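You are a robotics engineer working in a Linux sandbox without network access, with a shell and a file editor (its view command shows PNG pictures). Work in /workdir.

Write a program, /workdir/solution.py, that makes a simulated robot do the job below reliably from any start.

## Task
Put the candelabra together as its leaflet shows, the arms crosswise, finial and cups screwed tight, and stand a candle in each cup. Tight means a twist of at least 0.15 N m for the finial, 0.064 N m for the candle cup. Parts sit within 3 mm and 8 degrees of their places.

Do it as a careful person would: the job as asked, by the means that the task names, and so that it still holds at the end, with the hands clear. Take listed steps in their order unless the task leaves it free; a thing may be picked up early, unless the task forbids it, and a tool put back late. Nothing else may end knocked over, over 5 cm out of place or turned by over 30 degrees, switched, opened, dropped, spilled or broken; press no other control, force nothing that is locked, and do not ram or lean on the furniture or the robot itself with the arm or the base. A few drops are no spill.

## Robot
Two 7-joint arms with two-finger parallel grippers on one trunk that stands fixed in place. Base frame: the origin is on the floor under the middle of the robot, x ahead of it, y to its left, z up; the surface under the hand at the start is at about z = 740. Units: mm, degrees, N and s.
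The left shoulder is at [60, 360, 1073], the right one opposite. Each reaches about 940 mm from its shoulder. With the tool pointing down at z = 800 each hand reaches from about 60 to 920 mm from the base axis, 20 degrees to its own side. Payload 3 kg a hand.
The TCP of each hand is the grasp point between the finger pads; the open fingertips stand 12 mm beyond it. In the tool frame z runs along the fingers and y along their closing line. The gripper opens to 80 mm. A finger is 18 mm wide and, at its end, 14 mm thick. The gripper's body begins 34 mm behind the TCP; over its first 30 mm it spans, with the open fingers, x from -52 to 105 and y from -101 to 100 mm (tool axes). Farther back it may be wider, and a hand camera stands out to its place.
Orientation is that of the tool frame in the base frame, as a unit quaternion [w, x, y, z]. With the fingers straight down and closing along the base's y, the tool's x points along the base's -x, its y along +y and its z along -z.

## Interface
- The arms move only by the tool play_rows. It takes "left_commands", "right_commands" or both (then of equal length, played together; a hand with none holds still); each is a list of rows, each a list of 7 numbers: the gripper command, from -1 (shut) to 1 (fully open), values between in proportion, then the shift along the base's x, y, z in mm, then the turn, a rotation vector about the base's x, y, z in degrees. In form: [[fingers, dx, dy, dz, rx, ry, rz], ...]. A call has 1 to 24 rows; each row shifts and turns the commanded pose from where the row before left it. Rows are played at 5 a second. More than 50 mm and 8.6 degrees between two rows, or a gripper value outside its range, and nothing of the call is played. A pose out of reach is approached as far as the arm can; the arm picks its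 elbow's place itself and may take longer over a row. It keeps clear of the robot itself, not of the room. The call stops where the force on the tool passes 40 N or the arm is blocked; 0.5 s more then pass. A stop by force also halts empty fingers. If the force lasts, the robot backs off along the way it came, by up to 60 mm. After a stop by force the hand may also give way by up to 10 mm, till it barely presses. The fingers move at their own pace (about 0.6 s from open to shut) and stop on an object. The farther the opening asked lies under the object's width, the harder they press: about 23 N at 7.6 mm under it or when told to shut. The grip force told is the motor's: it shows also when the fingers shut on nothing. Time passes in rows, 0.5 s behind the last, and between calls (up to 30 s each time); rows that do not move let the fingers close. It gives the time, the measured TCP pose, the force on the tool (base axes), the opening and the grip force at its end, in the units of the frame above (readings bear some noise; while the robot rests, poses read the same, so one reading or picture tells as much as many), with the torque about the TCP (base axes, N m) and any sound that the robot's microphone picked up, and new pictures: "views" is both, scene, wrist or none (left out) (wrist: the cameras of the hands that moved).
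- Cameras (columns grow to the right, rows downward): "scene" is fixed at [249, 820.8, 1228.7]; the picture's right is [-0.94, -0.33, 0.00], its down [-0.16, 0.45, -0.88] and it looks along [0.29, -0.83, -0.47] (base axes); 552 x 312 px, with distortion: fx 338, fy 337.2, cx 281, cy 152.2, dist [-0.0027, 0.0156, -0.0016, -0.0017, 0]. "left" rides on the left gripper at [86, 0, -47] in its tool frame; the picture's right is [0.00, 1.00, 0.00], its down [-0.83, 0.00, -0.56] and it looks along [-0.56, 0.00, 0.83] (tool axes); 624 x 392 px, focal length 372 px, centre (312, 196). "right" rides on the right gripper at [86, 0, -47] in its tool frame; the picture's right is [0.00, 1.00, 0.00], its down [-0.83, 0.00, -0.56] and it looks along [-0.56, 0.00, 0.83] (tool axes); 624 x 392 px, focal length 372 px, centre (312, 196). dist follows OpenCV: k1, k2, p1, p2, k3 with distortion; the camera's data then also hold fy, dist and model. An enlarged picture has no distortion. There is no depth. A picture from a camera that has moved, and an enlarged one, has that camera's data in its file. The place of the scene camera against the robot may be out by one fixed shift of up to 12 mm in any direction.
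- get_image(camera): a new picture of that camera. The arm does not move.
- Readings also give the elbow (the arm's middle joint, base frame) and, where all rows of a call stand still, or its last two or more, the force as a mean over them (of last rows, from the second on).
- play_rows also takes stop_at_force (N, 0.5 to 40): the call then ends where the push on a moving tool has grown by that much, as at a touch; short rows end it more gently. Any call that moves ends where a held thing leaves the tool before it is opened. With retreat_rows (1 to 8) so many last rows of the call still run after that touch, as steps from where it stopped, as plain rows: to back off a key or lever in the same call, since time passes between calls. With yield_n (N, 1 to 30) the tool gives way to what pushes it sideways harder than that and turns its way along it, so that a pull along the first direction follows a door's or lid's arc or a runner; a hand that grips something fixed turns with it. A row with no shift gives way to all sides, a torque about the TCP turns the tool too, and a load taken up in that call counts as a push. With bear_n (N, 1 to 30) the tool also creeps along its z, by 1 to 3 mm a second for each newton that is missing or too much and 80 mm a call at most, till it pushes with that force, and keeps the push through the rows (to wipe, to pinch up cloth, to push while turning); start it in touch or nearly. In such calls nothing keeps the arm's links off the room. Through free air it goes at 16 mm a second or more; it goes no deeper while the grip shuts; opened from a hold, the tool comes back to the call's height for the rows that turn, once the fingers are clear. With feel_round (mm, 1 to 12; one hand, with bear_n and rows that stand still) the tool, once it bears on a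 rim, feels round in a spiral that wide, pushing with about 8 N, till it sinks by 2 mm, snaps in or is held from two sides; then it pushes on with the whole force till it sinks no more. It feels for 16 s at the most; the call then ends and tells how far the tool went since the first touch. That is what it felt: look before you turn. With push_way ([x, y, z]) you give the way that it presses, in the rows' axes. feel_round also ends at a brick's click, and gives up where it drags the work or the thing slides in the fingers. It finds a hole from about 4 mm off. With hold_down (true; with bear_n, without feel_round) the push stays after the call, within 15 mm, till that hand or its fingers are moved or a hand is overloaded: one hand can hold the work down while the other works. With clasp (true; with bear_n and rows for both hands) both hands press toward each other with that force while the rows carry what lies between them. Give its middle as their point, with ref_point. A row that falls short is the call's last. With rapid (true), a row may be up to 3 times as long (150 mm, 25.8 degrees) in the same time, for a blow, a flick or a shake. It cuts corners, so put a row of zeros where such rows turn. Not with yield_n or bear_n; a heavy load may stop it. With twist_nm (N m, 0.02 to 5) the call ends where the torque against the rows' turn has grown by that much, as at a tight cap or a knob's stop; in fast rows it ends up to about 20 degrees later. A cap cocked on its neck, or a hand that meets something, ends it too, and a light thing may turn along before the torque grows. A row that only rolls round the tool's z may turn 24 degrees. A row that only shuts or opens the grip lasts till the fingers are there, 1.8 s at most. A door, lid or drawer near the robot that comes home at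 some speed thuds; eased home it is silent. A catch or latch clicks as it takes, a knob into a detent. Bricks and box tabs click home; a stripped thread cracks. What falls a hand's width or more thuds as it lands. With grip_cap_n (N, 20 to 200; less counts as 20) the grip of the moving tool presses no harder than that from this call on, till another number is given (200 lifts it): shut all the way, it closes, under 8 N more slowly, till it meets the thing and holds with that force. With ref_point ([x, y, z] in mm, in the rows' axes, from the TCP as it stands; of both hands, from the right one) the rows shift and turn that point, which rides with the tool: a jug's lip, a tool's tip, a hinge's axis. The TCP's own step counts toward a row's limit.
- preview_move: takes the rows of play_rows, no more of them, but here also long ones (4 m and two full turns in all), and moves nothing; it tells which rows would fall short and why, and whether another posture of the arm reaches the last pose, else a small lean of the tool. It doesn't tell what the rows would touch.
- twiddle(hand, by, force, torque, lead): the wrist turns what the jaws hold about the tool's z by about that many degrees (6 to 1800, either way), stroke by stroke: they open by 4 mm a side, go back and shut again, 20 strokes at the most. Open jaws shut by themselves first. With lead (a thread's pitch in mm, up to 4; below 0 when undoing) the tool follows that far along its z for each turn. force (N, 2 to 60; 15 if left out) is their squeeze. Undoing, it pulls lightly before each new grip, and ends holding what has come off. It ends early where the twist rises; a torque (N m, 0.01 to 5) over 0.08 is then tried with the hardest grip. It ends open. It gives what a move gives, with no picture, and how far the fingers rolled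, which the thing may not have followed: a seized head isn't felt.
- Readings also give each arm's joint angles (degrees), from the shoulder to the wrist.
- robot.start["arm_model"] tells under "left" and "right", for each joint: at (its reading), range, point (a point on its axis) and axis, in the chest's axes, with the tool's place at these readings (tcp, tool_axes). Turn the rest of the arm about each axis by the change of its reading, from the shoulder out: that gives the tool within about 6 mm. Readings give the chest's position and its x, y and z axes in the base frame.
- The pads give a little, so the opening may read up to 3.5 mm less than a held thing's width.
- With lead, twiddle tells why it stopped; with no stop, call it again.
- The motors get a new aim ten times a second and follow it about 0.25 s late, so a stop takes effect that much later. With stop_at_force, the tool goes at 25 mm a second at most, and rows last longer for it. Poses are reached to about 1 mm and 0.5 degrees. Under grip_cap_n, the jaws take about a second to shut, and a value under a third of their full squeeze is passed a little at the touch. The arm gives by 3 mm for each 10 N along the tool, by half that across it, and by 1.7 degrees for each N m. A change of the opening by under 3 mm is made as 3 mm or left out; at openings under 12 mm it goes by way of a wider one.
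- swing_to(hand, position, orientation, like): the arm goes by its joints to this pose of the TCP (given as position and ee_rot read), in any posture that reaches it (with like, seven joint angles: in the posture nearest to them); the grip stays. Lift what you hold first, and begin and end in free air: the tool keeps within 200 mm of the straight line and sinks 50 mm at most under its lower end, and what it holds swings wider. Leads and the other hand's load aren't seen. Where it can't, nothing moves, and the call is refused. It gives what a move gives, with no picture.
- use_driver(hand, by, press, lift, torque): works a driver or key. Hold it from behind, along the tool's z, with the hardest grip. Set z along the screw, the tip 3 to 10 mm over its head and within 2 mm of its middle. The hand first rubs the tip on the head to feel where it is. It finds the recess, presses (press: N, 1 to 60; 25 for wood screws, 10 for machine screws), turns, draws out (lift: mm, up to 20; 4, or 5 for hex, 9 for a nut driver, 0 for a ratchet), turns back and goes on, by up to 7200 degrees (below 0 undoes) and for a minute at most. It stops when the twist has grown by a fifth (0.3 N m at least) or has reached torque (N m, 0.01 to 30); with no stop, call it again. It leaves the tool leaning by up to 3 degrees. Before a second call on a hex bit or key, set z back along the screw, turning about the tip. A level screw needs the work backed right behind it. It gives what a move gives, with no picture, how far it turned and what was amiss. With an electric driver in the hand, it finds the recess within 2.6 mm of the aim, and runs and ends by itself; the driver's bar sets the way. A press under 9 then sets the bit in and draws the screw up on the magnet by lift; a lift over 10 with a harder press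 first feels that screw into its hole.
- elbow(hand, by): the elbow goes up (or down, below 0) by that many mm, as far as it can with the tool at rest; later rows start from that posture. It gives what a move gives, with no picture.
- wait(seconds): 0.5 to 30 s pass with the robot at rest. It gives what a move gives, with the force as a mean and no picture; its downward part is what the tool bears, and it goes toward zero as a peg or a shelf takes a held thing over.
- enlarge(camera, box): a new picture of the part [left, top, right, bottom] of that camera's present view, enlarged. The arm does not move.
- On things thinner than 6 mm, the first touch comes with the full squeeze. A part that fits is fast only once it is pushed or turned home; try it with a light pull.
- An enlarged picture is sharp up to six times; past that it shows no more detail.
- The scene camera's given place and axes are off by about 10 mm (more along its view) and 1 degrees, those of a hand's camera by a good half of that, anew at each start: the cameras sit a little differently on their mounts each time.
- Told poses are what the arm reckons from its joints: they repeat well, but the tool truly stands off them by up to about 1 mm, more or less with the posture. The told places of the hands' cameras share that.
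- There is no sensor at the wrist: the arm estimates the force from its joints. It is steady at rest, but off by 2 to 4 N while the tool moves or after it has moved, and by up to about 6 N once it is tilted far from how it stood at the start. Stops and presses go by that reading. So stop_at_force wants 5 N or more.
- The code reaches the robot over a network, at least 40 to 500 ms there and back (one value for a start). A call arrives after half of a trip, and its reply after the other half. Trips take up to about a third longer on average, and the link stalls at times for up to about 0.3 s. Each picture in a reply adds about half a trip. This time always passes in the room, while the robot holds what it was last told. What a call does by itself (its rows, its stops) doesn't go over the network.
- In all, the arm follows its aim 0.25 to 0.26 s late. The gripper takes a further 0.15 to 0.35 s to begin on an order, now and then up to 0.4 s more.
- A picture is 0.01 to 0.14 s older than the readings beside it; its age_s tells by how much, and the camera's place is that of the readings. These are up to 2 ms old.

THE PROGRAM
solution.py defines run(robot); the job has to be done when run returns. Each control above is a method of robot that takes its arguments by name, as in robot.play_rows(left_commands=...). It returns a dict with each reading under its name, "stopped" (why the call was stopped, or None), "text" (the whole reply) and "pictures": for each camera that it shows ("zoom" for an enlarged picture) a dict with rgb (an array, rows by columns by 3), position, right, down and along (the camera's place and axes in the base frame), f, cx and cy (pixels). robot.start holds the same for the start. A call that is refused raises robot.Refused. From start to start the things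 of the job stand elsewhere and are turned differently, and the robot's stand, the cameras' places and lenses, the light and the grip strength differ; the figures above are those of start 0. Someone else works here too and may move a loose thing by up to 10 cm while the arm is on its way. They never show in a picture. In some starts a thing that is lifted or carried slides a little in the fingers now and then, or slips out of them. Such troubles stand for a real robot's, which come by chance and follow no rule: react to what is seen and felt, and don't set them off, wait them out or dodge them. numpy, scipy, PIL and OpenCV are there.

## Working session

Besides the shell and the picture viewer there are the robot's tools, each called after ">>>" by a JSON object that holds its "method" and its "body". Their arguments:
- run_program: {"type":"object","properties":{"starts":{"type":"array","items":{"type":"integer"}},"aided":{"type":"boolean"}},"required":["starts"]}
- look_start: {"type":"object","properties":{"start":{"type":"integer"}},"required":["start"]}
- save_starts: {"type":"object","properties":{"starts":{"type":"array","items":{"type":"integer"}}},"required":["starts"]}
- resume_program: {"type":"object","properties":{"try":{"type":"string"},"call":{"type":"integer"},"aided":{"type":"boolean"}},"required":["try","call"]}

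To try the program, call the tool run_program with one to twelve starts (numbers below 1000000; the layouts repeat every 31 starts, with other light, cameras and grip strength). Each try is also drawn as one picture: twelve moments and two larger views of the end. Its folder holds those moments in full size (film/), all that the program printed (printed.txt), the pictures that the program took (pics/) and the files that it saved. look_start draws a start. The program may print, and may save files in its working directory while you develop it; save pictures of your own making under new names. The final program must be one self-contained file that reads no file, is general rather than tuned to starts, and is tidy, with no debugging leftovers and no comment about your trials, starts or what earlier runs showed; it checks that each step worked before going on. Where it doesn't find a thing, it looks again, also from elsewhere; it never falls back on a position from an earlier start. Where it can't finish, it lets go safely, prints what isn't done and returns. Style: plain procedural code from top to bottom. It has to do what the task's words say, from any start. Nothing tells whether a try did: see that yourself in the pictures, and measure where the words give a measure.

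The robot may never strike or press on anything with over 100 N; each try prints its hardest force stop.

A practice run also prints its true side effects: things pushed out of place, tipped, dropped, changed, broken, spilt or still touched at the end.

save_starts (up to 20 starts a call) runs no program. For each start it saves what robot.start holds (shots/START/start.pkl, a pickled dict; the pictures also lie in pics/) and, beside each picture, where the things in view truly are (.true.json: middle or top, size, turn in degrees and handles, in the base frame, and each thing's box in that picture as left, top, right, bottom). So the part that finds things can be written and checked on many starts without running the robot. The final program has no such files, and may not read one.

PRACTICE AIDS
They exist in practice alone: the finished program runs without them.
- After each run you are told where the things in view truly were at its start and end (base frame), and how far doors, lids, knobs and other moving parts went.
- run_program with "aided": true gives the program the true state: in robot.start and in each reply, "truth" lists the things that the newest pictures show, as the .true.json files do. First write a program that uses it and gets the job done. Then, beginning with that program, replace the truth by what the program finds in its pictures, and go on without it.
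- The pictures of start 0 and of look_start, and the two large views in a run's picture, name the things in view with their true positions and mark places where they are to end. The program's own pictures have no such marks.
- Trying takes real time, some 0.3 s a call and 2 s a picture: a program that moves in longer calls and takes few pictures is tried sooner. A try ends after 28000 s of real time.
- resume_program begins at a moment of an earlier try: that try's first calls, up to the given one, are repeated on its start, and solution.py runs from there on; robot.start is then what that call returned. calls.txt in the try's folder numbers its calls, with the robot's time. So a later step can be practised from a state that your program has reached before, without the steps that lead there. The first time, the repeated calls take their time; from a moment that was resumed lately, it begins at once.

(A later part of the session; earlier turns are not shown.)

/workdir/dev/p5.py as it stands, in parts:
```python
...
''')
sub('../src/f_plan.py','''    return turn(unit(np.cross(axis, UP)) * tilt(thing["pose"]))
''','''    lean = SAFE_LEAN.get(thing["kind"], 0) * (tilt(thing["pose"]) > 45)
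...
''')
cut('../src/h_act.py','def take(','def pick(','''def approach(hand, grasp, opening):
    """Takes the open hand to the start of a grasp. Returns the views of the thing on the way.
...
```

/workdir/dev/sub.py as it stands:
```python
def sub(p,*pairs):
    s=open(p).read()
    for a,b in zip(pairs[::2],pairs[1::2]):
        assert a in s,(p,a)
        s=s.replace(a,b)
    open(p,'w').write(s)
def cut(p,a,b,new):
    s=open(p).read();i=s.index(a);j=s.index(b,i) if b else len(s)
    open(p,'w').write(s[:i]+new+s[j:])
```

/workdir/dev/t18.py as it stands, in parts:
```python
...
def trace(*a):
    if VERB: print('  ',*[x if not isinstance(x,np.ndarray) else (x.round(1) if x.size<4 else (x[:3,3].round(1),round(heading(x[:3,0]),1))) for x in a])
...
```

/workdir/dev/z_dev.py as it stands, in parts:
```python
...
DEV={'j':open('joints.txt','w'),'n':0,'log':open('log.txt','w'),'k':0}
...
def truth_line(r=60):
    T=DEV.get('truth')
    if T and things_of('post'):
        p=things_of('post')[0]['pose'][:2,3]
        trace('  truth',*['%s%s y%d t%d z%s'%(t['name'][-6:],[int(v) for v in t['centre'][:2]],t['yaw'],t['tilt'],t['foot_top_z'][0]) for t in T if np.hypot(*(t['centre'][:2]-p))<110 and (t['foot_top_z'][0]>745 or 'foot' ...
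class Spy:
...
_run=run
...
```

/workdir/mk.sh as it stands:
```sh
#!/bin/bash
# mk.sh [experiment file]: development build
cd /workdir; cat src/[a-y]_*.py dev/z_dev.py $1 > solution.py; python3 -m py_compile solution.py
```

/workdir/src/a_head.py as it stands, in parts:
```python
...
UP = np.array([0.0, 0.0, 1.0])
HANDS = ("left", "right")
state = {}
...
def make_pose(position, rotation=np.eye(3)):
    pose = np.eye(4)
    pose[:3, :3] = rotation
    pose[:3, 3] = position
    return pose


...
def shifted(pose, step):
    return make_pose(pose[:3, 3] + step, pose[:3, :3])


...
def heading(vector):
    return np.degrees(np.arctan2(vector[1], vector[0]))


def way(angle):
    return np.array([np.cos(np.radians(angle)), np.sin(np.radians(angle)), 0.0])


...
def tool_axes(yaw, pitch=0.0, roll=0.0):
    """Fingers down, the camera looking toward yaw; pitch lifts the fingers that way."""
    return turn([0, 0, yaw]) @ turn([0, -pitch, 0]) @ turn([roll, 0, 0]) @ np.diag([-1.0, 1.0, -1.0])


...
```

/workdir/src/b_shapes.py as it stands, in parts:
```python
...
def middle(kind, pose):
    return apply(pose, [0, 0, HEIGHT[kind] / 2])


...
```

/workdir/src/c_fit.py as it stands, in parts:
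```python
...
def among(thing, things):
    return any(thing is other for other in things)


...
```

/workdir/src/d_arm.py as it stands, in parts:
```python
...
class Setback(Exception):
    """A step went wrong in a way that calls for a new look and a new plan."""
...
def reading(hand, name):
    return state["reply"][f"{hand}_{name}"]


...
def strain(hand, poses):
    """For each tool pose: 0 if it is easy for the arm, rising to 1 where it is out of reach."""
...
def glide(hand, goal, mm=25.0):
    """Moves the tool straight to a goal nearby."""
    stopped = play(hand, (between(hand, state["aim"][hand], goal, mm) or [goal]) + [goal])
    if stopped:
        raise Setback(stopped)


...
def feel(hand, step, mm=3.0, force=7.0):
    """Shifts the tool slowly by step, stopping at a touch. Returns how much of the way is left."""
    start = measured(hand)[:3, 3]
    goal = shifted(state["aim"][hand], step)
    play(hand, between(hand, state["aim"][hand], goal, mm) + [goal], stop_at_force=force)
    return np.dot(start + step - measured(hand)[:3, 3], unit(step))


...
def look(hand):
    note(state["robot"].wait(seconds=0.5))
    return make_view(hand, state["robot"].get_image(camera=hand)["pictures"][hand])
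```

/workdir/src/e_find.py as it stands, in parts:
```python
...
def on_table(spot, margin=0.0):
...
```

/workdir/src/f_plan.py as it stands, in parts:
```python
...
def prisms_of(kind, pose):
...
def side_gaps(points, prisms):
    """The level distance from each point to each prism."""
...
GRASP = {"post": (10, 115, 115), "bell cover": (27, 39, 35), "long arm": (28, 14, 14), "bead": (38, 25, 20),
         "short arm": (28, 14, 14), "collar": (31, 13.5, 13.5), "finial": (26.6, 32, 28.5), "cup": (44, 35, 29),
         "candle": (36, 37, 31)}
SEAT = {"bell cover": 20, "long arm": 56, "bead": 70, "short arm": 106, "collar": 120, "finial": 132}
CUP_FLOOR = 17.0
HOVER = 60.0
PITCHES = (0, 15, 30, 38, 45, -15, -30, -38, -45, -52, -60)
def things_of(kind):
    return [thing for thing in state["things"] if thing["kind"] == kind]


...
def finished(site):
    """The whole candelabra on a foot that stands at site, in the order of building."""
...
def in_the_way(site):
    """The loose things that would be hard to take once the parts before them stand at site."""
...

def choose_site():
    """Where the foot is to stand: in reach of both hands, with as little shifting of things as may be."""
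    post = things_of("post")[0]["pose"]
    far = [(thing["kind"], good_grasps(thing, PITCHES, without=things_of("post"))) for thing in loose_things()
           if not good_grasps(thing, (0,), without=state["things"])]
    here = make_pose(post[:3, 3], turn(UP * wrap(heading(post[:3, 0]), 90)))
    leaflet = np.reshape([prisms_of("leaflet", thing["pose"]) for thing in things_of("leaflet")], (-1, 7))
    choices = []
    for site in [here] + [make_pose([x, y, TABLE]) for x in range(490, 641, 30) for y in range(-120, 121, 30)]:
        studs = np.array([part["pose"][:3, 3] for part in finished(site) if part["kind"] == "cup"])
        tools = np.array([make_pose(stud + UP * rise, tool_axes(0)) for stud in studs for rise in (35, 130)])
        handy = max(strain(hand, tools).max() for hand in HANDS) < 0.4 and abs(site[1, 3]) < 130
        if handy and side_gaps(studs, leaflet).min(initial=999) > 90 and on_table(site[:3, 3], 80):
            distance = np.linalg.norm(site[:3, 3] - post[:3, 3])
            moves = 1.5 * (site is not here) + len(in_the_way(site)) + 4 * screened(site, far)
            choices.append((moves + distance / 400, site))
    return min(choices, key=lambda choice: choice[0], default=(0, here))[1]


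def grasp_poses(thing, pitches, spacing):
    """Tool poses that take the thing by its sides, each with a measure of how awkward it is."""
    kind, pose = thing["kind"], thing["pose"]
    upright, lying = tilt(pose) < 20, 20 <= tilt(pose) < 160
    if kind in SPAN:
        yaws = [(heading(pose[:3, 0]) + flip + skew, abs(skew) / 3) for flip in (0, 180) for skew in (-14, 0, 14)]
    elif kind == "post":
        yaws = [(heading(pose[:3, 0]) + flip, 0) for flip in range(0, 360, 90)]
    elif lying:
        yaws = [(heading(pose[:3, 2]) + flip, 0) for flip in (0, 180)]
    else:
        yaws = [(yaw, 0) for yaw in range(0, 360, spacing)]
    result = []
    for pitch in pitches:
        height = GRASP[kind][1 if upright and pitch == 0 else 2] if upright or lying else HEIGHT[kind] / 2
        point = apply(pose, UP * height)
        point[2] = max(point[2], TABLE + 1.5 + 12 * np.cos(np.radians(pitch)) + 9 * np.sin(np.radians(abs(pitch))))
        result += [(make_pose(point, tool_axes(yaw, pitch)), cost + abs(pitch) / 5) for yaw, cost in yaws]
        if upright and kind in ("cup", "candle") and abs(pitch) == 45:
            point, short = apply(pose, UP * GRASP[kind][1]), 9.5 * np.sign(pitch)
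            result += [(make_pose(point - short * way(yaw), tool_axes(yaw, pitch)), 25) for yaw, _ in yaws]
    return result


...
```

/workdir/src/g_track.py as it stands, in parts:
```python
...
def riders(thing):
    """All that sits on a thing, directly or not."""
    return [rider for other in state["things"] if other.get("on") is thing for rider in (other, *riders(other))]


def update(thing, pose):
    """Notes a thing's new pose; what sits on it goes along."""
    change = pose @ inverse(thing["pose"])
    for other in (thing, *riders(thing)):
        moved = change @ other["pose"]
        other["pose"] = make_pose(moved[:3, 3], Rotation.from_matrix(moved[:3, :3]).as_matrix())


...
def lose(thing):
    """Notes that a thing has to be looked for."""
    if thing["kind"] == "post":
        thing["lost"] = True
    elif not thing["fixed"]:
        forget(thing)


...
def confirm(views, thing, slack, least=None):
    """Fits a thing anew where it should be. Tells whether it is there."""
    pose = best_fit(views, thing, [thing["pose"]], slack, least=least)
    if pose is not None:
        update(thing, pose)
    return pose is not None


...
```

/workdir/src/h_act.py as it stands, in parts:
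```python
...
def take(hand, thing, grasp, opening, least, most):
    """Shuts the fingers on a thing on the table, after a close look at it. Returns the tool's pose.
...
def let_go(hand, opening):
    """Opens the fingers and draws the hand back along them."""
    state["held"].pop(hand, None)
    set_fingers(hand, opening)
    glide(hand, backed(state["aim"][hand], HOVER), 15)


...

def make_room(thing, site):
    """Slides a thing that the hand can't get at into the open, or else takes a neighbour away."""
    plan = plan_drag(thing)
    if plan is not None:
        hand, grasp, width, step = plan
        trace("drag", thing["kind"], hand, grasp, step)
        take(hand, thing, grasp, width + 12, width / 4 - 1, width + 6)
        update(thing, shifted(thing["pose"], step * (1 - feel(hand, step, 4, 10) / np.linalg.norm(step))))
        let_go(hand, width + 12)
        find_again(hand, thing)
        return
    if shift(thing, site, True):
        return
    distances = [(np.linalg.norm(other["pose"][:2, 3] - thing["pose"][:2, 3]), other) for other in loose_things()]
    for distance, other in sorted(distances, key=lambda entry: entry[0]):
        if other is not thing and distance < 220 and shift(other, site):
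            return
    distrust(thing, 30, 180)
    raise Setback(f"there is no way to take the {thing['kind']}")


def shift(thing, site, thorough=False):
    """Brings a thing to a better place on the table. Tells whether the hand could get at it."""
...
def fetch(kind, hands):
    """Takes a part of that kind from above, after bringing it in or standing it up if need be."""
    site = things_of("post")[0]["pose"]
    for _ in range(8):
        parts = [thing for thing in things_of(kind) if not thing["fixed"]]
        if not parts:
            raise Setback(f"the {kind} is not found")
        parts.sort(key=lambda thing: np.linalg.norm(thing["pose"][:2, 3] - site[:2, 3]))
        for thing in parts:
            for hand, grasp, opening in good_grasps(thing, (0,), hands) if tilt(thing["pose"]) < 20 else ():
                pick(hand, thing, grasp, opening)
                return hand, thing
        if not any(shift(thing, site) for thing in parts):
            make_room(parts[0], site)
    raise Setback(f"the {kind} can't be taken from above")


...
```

```bash
cd /workdir && for i in 17 18 19 20 21; do echo "=== e$i"; cat dev/e$i.py | grep -v '^def boot\|state.clear\|state.update(robot=Spy\|mount={}\|state\["aim"\] = {hand\|make_view(hand, robot' | cut -c1-220; done; cat src/e_find.py
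```

```text
=== e17
def true_near(kind,spot,n=2):
    T=[t for L in DEV['seen'][-n:] for t in L if kind.split()[0] in t['name'] and ('cup' in t['name'])==(kind=='cup') and 'abra' not in t['name']]
    T=[t for t in T if t['tilt']>3] or T
    t=min(T,key=lambda t:np.hypot(*(t['centre'][:2]-spot[:2])),default=None)
    return t and (t['centre'],'y',t['yaw'],'tilt',t['tilt'],t['foot_top_z'])
def right_it(kind):
    site=things_of('post')[0]['pose']
    for _ in range(6):
        if kind in missing(): raise Setback('not found')
        T=[t for t in things_of(kind) if tilt(t['pose'])>20 or (kind=='candle' and t.get('toppled') and not t.get('checked'))]
        if not T: return
        up=tilt(T[0]['pose'])<20
        if not shift(T[0],site): make_room(T[0],site)
        elif up: T[0]['checked']=True
def experiment(robot):
    DEV['cap']=2500;boot(robot);survey();rng=np.random.default_rng(int(abs(robot.start['left_position'][0]*100)))
    for kind in ["bell cover","cup","bead","cup","bell cover","cup","collar","cup","bell cover","cup","cup"]:
        try:
            C=[(t,g[0]) for t in things_of(kind) if tilt(t['pose'])<20 for g in [good_grasps(t,(0,))] if g]
            if not C: continue
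            thing,(hand,grasp,opening)=C[rng.integers(len(C))]
            pick(hand,thing,grasp,opening)
            spot=state['aim'][hand][:3,3];h=rng.uniform(25,70);lean=rng.uniform(15 if kind=='bell cover' else 5,25)*(0.3 if kind in SPAN else 1)
            glide(hand,make_pose(spot+UP*h,tool_axes(tool_yaw(state['aim'][hand]),lean*rng.choice([-1,1]))))
            d=unit((np.array([560,0,0])-spot)*[1,1,0])*12
            robot_=state['robot'];note(robot_.play_rows(**{hand+'_commands':[[1.0,d[0],d[1],2,0,0,0]]*5}))
            state['aim'][hand]=measured(hand);state['opening'][hand]=80;state['held'].pop(hand);lose(thing)
            note(robot_.wait(seconds=1.5))
            trace('DROPPED',kind,spot,h+30,lean)
            look_near(hand);trace('TRUE',true_near(kind,spot))
            if kind in missing(): look_everywhere()
            if kind in missing(): trace('NOTFOUND',kind);COUNT[kind]-=1;continue
            checkpoint('drop')
            persist(right_it,kind);trace('RIGHTED',true_near(kind,state['aim'][hand][:3,3],1))
        except Setback as e:
            trace('GAVE UP',e)
            for hand in HANDS: retire(hand)
=== e18
def experiment(robot):
    S,_=pickle.load(open('/workdir/runs/036_start107/aim_182.pkl','rb'))
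    hand='left';state['aim'][hand]=measured(hand)
    c=np.array([486.4,-19.4,889.]);out=[]
    rng=np.random.default_rng(0)
    for spin in (0,2.5,-2.5,5):
        R=tool_axes(-16.5+spin)
        for k in rng.permutation(36):
            d=np.array([(k%6-2.5)*0.6,(k//6-2.5)*0.6,0])
            settle(hand,make_pose(c+turn(UP*-16.5)@d,R));a=measured(hand)[:3,3]
            left=feel(hand,-UP*11,2.0,6);b=measured(hand)[:3,3]
            out.append((spin,*d[:2],*(turn(UP*16.5)@(a-c))[:2],*(turn(UP*16.5)@(b-c))[:2],left,tool_yaw(measured(hand))))
            glide(hand,make_pose([*state['aim'][hand][:2,3],889],R),5)
    np.save('window.npy',out)
=== e19
def experiment(robot):
    persist(survey);persist(begin);post=things_of('post')[0]
    for kind in list(SEAT)[:4]: persist(mount, kind, post, post_place(kind))
    for hand in HANDS: retire(hand)
=== e20
def experiment(robot):
    state.update(robot=robot,reply=robot.start,held={},opening={'right':60},aim={})
    state['aim']['right']=measured('right')
    def show(r):
        _print(fmt(measured('right')[:3,3]),reading('right','grip_width'),[(t['centre'],t['tilt']) for t in r.get('truth',[]) if t['centre'][0]>900 and 'votive' in t['name']])
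    show(robot.get_image(camera='right'))
=== e21
def drops(kind,key,cases):
    post=things_of('post')[0];off=post_place(kind)
    hand,thing=fetch(kind,able_hands(kind,post['pose']@off));entry=HEIGHT['post']-off[2,3]
    seated=aim_at(hand,thing,post,off,entry);travel(hand,shifted(seated,UP*(entry+22)));state['held'].clear()
    c=seated[:3,3]*[1,1,0];y0=tool_yaw(seated);R=tool_axes(y0)
    for d,z,s in cases:
        settle(hand,make_pose(c+[*d,915],tool_axes(y0+s)));feel(hand,UP*(z-915),2,6);set_fingers(hand,55)
        glide(hand,make_pose(c+[0,0,960],R));v=look(hand)
        t=[t for t in DEV['truth'] if key in t['name']][0];_print(kind,d,z,s,t['centre'],t['yaw'],t['tilt'],t['foot_top_z'])
        if t['centre'][2]<830: return
        z=t['centre'][2]+(3 if kind in SPAN else 7.5);R2=tool_axes(wrap(t['yaw']-y0,180)+y0) if kind in SPAN else R
        glide(hand,make_pose(c+[0,0,950],R2));feel(hand,UP*(z-950),5);set_fingers(hand,0)
        if feel(hand,UP*(925-z),4,12)>3: _print('stuck');return
        glide(hand,make_pose(c+[0,0,925],R))
    settle(hand,make_pose(c+[0,0,915],R));feel(hand,UP*-40,2,6);let_go(hand,55);thing.update(pose=post['pose']@off,on=post,place=off,fixed=True)
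def experiment(robot):
    boot(robot);persist(survey);persist(begin);post=things_of('post')[0]
    for kind in list(SEAT)[:3]: persist(mount, kind, post, post_place(kind))
    C=(((1.2,0),889,0),((0,1.3),903,0),((-1.2,1.0),912,0),((0.,-1.5),914,3),((1.8,1.8),889,0),((-2,0),914,-5),((0,2),889,6),((3,0),914,0),((0,-3.5),914,0))
    drops('short arm','short',C);drops('collar','collar',C)


# ---------------------------------------------------------------- finding things

def least_support(kind):
    """The share of a thing's outline that has to lie on edges for it to be believed."""
    return {"brass": 0.55, "dark": 0.45, "wax": 0.38}[MATERIAL.get(kind, "brass")]


def from_above(view, image, xs, ys, z):
    """An image laid onto the plane at height z, rows along x; NaN where that is not shown."""
    grid = np.stack([*np.meshgrid(xs, ys, indexing="ij"), np.full((len(xs), len(ys)), z)], -1)
    pixels = project(view, camera_pose(view), grid)
    shown = np.all((pixels > 0) & (pixels < np.subtract(image.shape[1::-1], 1)), -1)
    flat = sample(image, pixels)
    flat[~shown | (sample(view["hidden"], pixels) > 0)] = np.nan
    return flat


def find_room(views):
    """Notes the table's edges, where it meets the bluer wall and floor, and the leaflet."""
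    xs, ys = np.arange(200.0, 1100.0, 4), np.arange(-800.0, 800.0, 4)
    views = [masked(view) for view in views]
    layers = np.ma.masked_invalid([from_above(view, view["rgb"], xs, ys, TABLE) for view in views])
    top = np.ma.median(layers, axis=0)
    light = np.ma.log(top.mean(2) + 5)
    plain = (np.ma.where((brassiness(top) > -0.06) & (light > 3.4), 1.0, -1.0)).filled(0)
    across = np.cumsum(plain[(xs > 400) & (xs < 740)].sum(0))
    along = np.cumsum(plain[:, np.abs(ys) < 350].sum(1)[xs < 500][::-1])
    state["table"] = {"right": ys[np.argmin(across)], "left": ys[np.argmax(across)],
                      "front": xs[xs < 500][::-1][np.argmax(along)]}
    white = (light > np.ma.median(light) + 0.25).filled(False).astype(float)
    band = ndimage.uniform_filter(white, (6, 105))
    rise = (np.roll(band, -3, 0) - np.roll(band, 3, 0)) * (np.abs(ys) < 300)
    row, column = np.unravel_index(np.argmax(rise[10:-10]), rise[10:-10].shape)
    if rise[row + 10, column] > 0.4:
        pose = make_pose([xs[row + 10], ys[column], TABLE])
        state["things"].append({"kind": "leaflet", "fixed": True,
                                "pose": fit(views, "leaflet", pose, table_slack("leaflet", pose), 12)[0]})


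def on_table(spot, margin=0.0):
    table = state["table"]
    for thing in state["things"]:
        if thing["kind"] == "leaflet":
            depth, across, _ = apply(inverse(thing["pose"]), [*spot[:2], TABLE])
            if depth > -margin - 10 and abs(across) < 220 + margin:
                return False
    return min(spot[0] - table["front"], 1050 - spot[0], spot[1] - table["right"], table["left"] - spot[1]) > margin


def rests(kind, yaw, upset):
    """The ways a thing may rest, as (yaw, lean); all but the finial stand upright unless upset."""
    leans = TILTS.get(kind, (0,)) if upset or kind == "finial" else (0,)
    return [(yaw + step, lean) for lean in leans for step in (range(0, 360, 45) if 0 < lean < 180 else (0,))]


def brass_guesses(view, kinds, upset):
    """For each patch of brass, the kinds and poses whose silhouettes cover it best."""
    shown = view["hidden"] == 0
    smooth = cv2.GaussianBlur(view["rgb"], (0, 0), 0.8)
    brass = brassiness(smooth) > np.where(smooth[..., 0] > 190, 0.13, 0.24)
    brass = ndimage.binary_fill_holes(cv2.morphologyEx(brass.astype(np.uint8), cv2.MORPH_CLOSE, np.ones((3, 3))))
    labels, _ = ndimage.label(brass & shown)
    guesses = []
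    for label in np.flatnonzero(np.bincount(labels.ravel())[1:] > 90) + 1:
        patch = labels == label
        spots = ground_point(view, np.argwhere(patch)[:, ::-1], TABLE + 14)[:, :2]
        centre = spots.mean(0)
        if not on_table(centre, -20):
            continue
        spread, axes = np.linalg.eigh(np.cov(spots.T))
        tried = []
        for kind in kinds:
            if (kind in SPAN) != (spread[1] > 36 ** 2):
                continue
            for yaw, lean in rests(kind, heading(axes[:, 1]), upset):
                pose = resting(kind, centre, yaw, lean)
                for _ in range(2):
                    cover = (draw(view, SHAPE[kind], pose) > 0) & shown
                    overlap = np.count_nonzero(cover & patch) / np.count_nonzero(cover | patch)
                    if overlap < 0.2:
                        break
                    drawn = ground_point(view, np.argwhere(cover)[:, ::-1], TABLE + 14)[:, :2]
                    pose = shifted(pose, [*centre - drawn.mean(0), 0])
                tried.append((overlap, kind, pose))
        tried.sort(key=lambda entry: -entry[0])
        guesses += [(kind, pose) for overlap, kind, pose in tried[:3] if overlap > max(0.5, tried[0][0] - 0.08)]
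    return guesses


def blob_contrast(flat, radius):
    """How much higher a map is within a radius of each place than round it."""
    known, flat = np.isfinite(flat).astype(np.float32), np.nan_to_num(flat)
    weights = [cv2.GaussianBlur(known, (0, 0), share * radius) for share in (0.55, 1.2)]
    inner, outer = (cv2.GaussianBlur(flat, (0, 0), share * radius) / (weight + 1e-4)
                    for share, weight in zip((0.55, 1.2), weights))
    return (inner - outer) * (weights[0] > 0.4)


def rim_contrast(flat, radius):
    """How much of a circle round each place runs along an edge where the map falls outward."""
    slopes = np.nan_to_num(np.gradient(ndimage.uniform_filter(np.nan_to_num(flat), 2) + 0 * flat))
    slopes /= np.hypot(*slopes) + 0.04
    offsets = np.mgrid[-radius - 4:radius + 5, -radius - 4:radius + 5]
    distance = np.hypot(*offsets) + 1e-6
    band = np.exp(-0.5 * (distance - radius) ** 2)
    kernels = offsets / distance * band / band.sum()
    return -sum(cv2.filter2D(slope, -1, kernel) for slope, kernel in zip(slopes, kernels))


def plain_guesses(view, kind, upset):
    """Places that are lighter (for wax) or darker than their surroundings at the thing's size."""
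    step = 3.0
    xs, ys = np.arange(240.0, 1040.0, step), np.arange(-720.0, 640.0, step)
    light = np.log(view["rgb"].mean(2) + 8) * (1 if kind == "candle" else -1)
    light[brassiness(view["rgb"]) > 0.24] = np.nan
    flat = from_above(view, light, xs, ys, TABLE + {"foot": 12, "bead": 20, "candle": 40}[kind])
    radius = RADIUS[kind] / step
    contrast = rim_contrast(flat, round(radius)) if kind == "foot" else blob_contrast(flat, radius)
    peaks = np.argwhere((contrast > 0.05) & (contrast == ndimage.maximum_filter(contrast, int(1.6 * radius))))
    peaks = sorted(peaks, key=lambda peak: -contrast[tuple(peak)])
    spots = [(xs[i], ys[j]) for i, j in peaks if on_table((xs[i], ys[j]))]
    return [(kind, resting(kind, spot, yaw, lean)) for spot in spots[:COUNT[kind] + 4]
            for yaw, lean in rests(kind, 0, upset) if yaw < 180 and lean < 180]


def same_place(kind, pose, other_kind, other_pose):
    limit = 30 if kind in SPAN or other_kind in SPAN else 0.75 * (RADIUS[kind] + RADIUS[other_kind])
    return np.linalg.norm((middle(kind, pose) - middle(other_kind, other_pose))[:2]) < limit


def same_rest(kind, pose, other, mm, degrees=25):
    apart = np.linalg.norm(middle(kind, pose) - middle(kind, other))
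    return apart < mm and angle_between(pose[:3, 2], other[:3, 2]) <= degrees


def agreement(views, kind, pose, reach):
    """How well the views, each fitted by itself, bear a thing out; also the best of those fits."""
    fits = [fit([view], kind, pose, table_slack(kind, pose), reach) for view in views if in_sight(view, kind, pose)]
    votes = [shown * (support - least_support(kind)) for _, support, shown in fits]
    return (sum(votes), fits[np.argmax(votes)][0]) if fits else (0.0, pose)


def search(views, wanted, upset, least=0.1):
    """Looks for things that are not known yet; wanted tells how many of each kind. Returns those found."""
    views = [masked(view) for view in views]
    sightings = []
    for view in views:
        guesses = brass_guesses(view, [kind for kind in wanted if kind not in MATERIAL], upset)
        guesses += [guess for kind in wanted if kind in MATERIAL for guess in plain_guesses(view, kind, upset)]
        for kind, pose in guesses:
            pose, support, shown = fit([view], kind, pose, table_slack(kind, pose), 14 if kind == "foot" else 9)
            if support > least_support(kind) and shown > 0.4 and on_table(middle(kind, pose), -10):
                sightings.append((support * shown, kind, pose))
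    candidates = []
    for _, kind, pose in sorted(sightings, key=lambda entry: -entry[0]):
        mm = min(1.5 * RADIUS[kind], 30)
        if not any(other == kind and same_rest(kind, pose, at, mm) for _, at, other in candidates):
            candidates.append((*agreement(views, kind, pose, 3 + state["doubt"]), kind))
    found = []
    candidates = [(score * (0.6 if kind in MATERIAL and tilt(pose) > 20 else 1), pose, kind)
                  for score, pose, kind in candidates
                  if not any(other == kind and same_rest(kind, pose, *mirage) for other, *mirage in state["mirages"])]
    for score, pose, kind in sorted(candidates, key=lambda entry: -entry[0]):
        taken = any(same_place(kind, pose, thing["kind"], thing["pose"]) for thing in found + state["things"]
                    if thing["kind"] != "leaflet")
        if score > least and not taken and sum(thing["kind"] == kind for thing in found) < wanted[kind]:
            found.append({"kind": kind, "pose": pose, "fixed": False})
    return found
```

```bash
cd /workdir && python3 - <<'E'
import sys;sys.path.insert(0,'dev')
from sub import *
sub('src/f_plan.py',
'''def choose_site():
    """Where the foot is to stand: in reach of both hands, with as little shifting of things as may be."""
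''','''def handy(site):
    """Whether both hands can work all round a candelabra that stands at site."""
    leaflet = np.reshape([prisms_of("leaflet", thing["pose"]) for thing in things_of("leaflet")], (-1, 7))
    studs = np.array([part["pose"][:3, 3] for part in finished(site) if part["kind"] == "cup"])
    tools = np.array([make_pose(stud + UP * rise, tool_axes(0)) for stud in studs for rise in (35, 130)])
    return (max(strain(hand, tools).max() for hand in HANDS) < 0.4 and abs(site[1, 3]) < 130
            and side_gaps(studs, leaflet).min(initial=999) > 90 and on_table(site[:3, 3], 80))


def choose_site():
    """Where the foot is to stand: in reach of both hands, with as little shifting of things as may be."""
''',
'''    leaflet = np.reshape([prisms_of("leaflet", thing["pose"]) for thing in things_of("leaflet")], (-1, 7))
    choices = []
''','''    choices = []
''',
'''        studs = np.array([part["pose"][:3, 3] for part in finished(site) if part["kind"] == "cup"])
        tools = np.array([make_pose(stud + UP * rise, tool_axes(0)) for stud in studs for rise in (35, 130)])
        handy = max(strain(hand, tools).max() for hand in HANDS) < 0.4 and abs(site[1, 3]) < 130
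        if handy and side_gaps(studs, leaflet).min(initial=999) > 90 and on_table(site[:3, 3], 80):
''','''        if handy(site):
''',
'''def grasp_poses(thing, pitches, spacing):
''','''def site_beside(thing):
    """A site nearby for what is built so far that leaves free a thing which lies close to it, or None."""
    here, choices = things_of("post")[0]["pose"], []
    away = heading(here[:3, 3] - middle(thing["kind"], thing["pose"]))
    for length, veer in ((length, veer) for length in range(50, 171, 30) for veer in range(-80, 81, 20)):
        site = shifted(here, length * way(away + veer))
        crowding = in_the_way(site)
        if handy(site) and not among(thing, crowding):
            choices.append((len(crowding) + length / 200 + abs(veer) / 200, site))
    if choices and among(thing, in_the_way(here)):
        return min(choices, key=lambda choice: choice[0])[1]
    return None


def grasp_poses(thing, pitches, spacing):
''',
'''CUP_FLOOR = 17.0
''','''# For the topmost part on the post: the width and the TCP's height at which the whole is held by post, stud or finial.
STACK_GRASP = {"bead": (10, 120), "short arm": (6, 143), "collar": (6, 147), "finial": (26.6, 164)}
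CUP_FLOOR = 17.0
''')
sub('src/h_act.py',
'''def make_room(thing, site):
    """Slides a thing that the hand can't get at into the open, or else takes a neighbour away."""
''','''def move_stack(site):
    """Carries the foot with all that is on it to a site nearby, just above the table."""
    post = things_of("post")[0]
    top = max(riders(post), key=lambda part: SEAT.get(part["kind"], 0))
    width, height = STACK_GRASP.get(top["kind"], GRASP["post"][:2])
    step = site[:3, 3] - post["pose"][:3, 3]
    grasps = [(hand, post["pose"] @ make_pose(UP * height, tool_axes(yaw))) for hand in HANDS for yaw in (90, -90)]
    hand, grasp = min(grasps, key=lambda entry: strain(entry[0], np.array([entry[1], shifted(entry[1], step)])).max())
    take(hand, post, grasp, width + 18, width / 4 - 1, width + 6)
    glide(hand, shifted(state["aim"][hand], UP * 6), 3)
    trace("stack", hand, reading(hand, "ft_force"), reading(hand, "grip_width"))
    update(post, shifted(post["pose"], step * (1 - feel(hand, step, 4, 10) / np.linalg.norm(step))))
    glide(hand, shifted(state["aim"][hand], -UP * 6), 2)
    let_go(hand, width + 18)
    if not confirm([look(hand)], post, [3, 3, None, 0, 0, 0], 0.35):
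        lose(post)
        raise Setback("the foot is not where it was set down")


def make_room(thing, site):
    """Slides a thing that the hand can't get at into the open, or else moves the foot or a neighbour away."""
''',
'''    if shift(thing, site, True):
        return
''','''    if shift(thing, site, True):
        return
    beside = site_beside(thing)
    if beside is not None and all(shift(other, beside) for other in in_the_way(beside)):
        move_stack(beside)
        return
''',
'''    site = things_of("post")[0]["pose"]
    for _ in range(8):
        parts''','''    for _ in range(8):
        site = things_of("post")[0]["pose"]
        parts''')
E
cat > dev/e23.py <<'E'
# moves the stack at every stage
_mount=mount
RNG={}
def mount(kind,base,offset):
    r=_mount(kind,base,offset)
    key=(kind,id(base),offset[0,3]);rng=RNG.setdefault('r',np.random.default_rng(1))
    if key not in RNG and (kind in SEAT or offset[0,3]<0 or (kind=='candle' and sum(t['fixed'] for t in things_of('candle'))==3)):
        RNG[key]=1;post=things_of('post')[0]
        S=[shifted(post['pose'],l*way(a)) for l in (60,90) for a in range(0,360,30)]
        S=sorted([s for s in S if handy(s)],key=lambda s:len(in_the_way(s))+rng.uniform(0,.9))
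        if all(shift(o,S[0]) for o in in_the_way(S[0])):
            trace('BEFORE',kind,post['pose'],'to',S[0]);look(HANDS[0]);truth_line()
            move_stack(S[0]);trace('AFTER',post['pose']);truth_line()
    return r
def experiment(robot):
    DEV['cap']=7000;_run(Spy(robot))
E
./mk.sh dev/e23.py && grep -n "def table_slack" -A8 src/*.py && grep -n "def among" -A3 src/*.py
```

```text
src/c_fit.py:200:def table_slack(kind, pose):
src/c_fit.py-201-    """How a thing that rests on the table can be off."""
src/c_fit.py-202-    lying = 45 < tilt(pose) < 150
src/c_fit.py-203-    return [30, 30, None, 0, 0, 20 * (lying or kind in SPAN or kind in ("post", "leaflet"))]
src/c_fit.py-204-
src/c_fit.py-205-
src/c_fit.py-206-def masked(view, *subjects):
src/c_fit.py-207-    """The view with the fingers marked as hidden, and all known things that cover or look like the subjects."""
src/c_fit.py-208-    hidden = draw(view, finger_shape(view["opening"], state["doubt"]), view["tool"])
src/c_fit.py:225:def among(thing, things):
src/c_fit.py-226-    return any(thing is other for other in things)
src/c_fit.py-227-
src/c_fit.py-228-
```

>>> {"method": "run_program", "body": {"starts": [163,160], "aided": true}}

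```text
start 163: the program ran to its end; ended at 2305 s after 1152 calls; force stops 0; side effects: none; picture: runs/050_start163/film.png
truly, at the start (base frame, mm): candelabra foot middle [679.0, -106.0, 813.0], turned 8.0 degrees; bell cover middle [504.0, 174.0, 758.0], turned -52.0 degrees; long arm middle [602.0, 379.0, 752.0], turned -124.0 degrees; black bead middle [348.0, 226.0, 758.0], turned 164.0 degrees; short arm middle [692.0, 164.0, 751.0], turned 46.0 degrees; collar middle [521.0, 47.0, 746.0], turned 87.0 degrees; votive candle middle [536.0, -240.0, 763.0], turned -29.0 degrees; votive candle middle [611.0, -226.0, 763.0], turned 56.0 degrees; votive candle middle [713.0, -547.0, 763.0], turned -1.0 degrees; votive candle middle [648.0, -297.0, 763.0], turned -95.0 degrees; finial middle [689.0, 15.0, 753.0], turned 50.0 degrees; candle cup middle [376.0, -170.0, 759.0], turned -119.0 degrees; candle cup middle [543.0, -56.0, 759.0], turned 168.0 degrees; candle cup middle [740.0, -393.0, 759.0], turned -52.0 degrees; candle cup middle [739.0, -277.0, 759.0], turned 39.0 degrees; candelabra leaflet middle [903.0, -35.0, 873.0], turned -91.0 degrees
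truly, at the end (base frame, mm): candelabra foot middle [518.0, 2.0, 812.0], turned -6.0 degrees; bell cover middle [518.0, 1.0, 778.0], turned -57.0 degrees; long arm middle [519.0, 2.0, 808.0], turned 173.0 degrees; black bead middle [519.0, 1.0, 828.0], turned 154.0 degrees; short arm middle [519.0, 2.0, 857.0], turned 83.0 degrees; collar middle [519.0, 1.0, 866.0], turned 79.0 degrees; votive candle middle [619.0, -11.0, 850.0], turned 54.0 degrees; votive candle middle [526.0, 66.0, 899.0], turned 19.0 degrees; votive candle middle [510.0, -62.0, 899.0], turned 152.0 degrees; votive candle middle [418.0, 14.0, 850.0], turned 88.0 degrees; finial middle [518.0, 2.0, 896.0], turned 11.0 degrees; candle cup middle [527.0, 65.0, 879.0], turned -118.0 degrees; candle cup middle [618.0, -10.0, 830.0], turned 70.0 degrees; candle cup middle [511.0, -62.0, 879.0], turned -50.0 degrees; candle cup middle [419.0, 14.0, 830.0], turned -45.0 degrees
setback: the foot is not where it was
setback: the collar slipped out of the fingers
setback: the foot is not where it was
the candelabra is complete

start 160: the program ran to its end; ended at 2414 s after 992 calls; force stops 0; side effects: none; picture: runs/050_start160/film.png
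truly, at the start (base frame, mm): candelabra foot middle [719.0, -6.0, 813.0], turned -36.0 degrees; bell cover middle [490.0, 229.0, 758.0], turned 161.0 degrees; long arm middle [818.0, 299.0, 752.0], turned -122.0 degrees; black bead middle [548.0, -60.0, 758.0], turned -18.0 degrees; short arm middle [565.0, 366.0, 751.0], turned 36.0 degrees; collar middle [717.0, 143.0, 746.0], turned 140.0 degrees; votive candle middle [845.0, -370.0, 763.0], turned -62.0 degrees; votive candle middle [526.0, -209.0, 763.0], turned -57.0 degrees; votive candle middle [779.0, -389.0, 763.0], turned 178.0 degrees; votive candle middle [597.0, -184.0, 763.0], turned -91.0 degrees; finial middle [642.0, 161.0, 753.0], turned -106.0 degrees; candle cup middle [780.0, -296.0, 759.0], turned 57.0 degrees; candle cup middle [362.0, -117.0, 759.0], turned 137.0 degrees; candle cup middle [713.0, -461.0, 759.0], turned -102.0 degrees; candle cup middle [414.0, -419.0, 759.0], turned 118.0 degrees
truly, at the end (base frame, mm): candelabra foot middle [533.0, 21.0, 812.0], turned -7.0 degrees; bell cover middle [533.0, 22.0, 778.0], turned 148.0 degrees; long arm middle [533.0, 22.0, 808.0], turned 173.0 degrees; black bead middle [533.0, 21.0, 828.0], turned -31.0 degrees; short arm middle [533.0, 21.0, 857.0], turned 83.0 degrees; collar middle [534.0, 21.0, 866.0], turned 134.0 degrees; votive candle middle [525.0, -43.0, 899.0], turned -80.0 degrees; votive candle middle [434.0, 35.0, 850.0], turned 90.0 degrees; votive candle middle [541.0, 85.0, 899.0], turned 120.0 degrees; votive candle middle [633.0, 9.0, 850.0], turned -17.0 degrees; finial middle [533.0, 21.0, 896.0], turned -105.0 degrees; candle cup middle [434.0, 34.0, 830.0], turned -108.0 degrees; candle cup middle [632.0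, 9.0, 830.0], turned -138.0 degrees; candle cup middle [525.0, -42.0, 879.0], turned -115.0 degrees; candle cup middle [541.0, 85.0, 879.0], turned -109.0 degrees
setback: turning the cup: the force on the tool changed by as much as was asked; the commanded pose is now the measured one
setback: the foot is not where it was set down
the candelabra is complete
```

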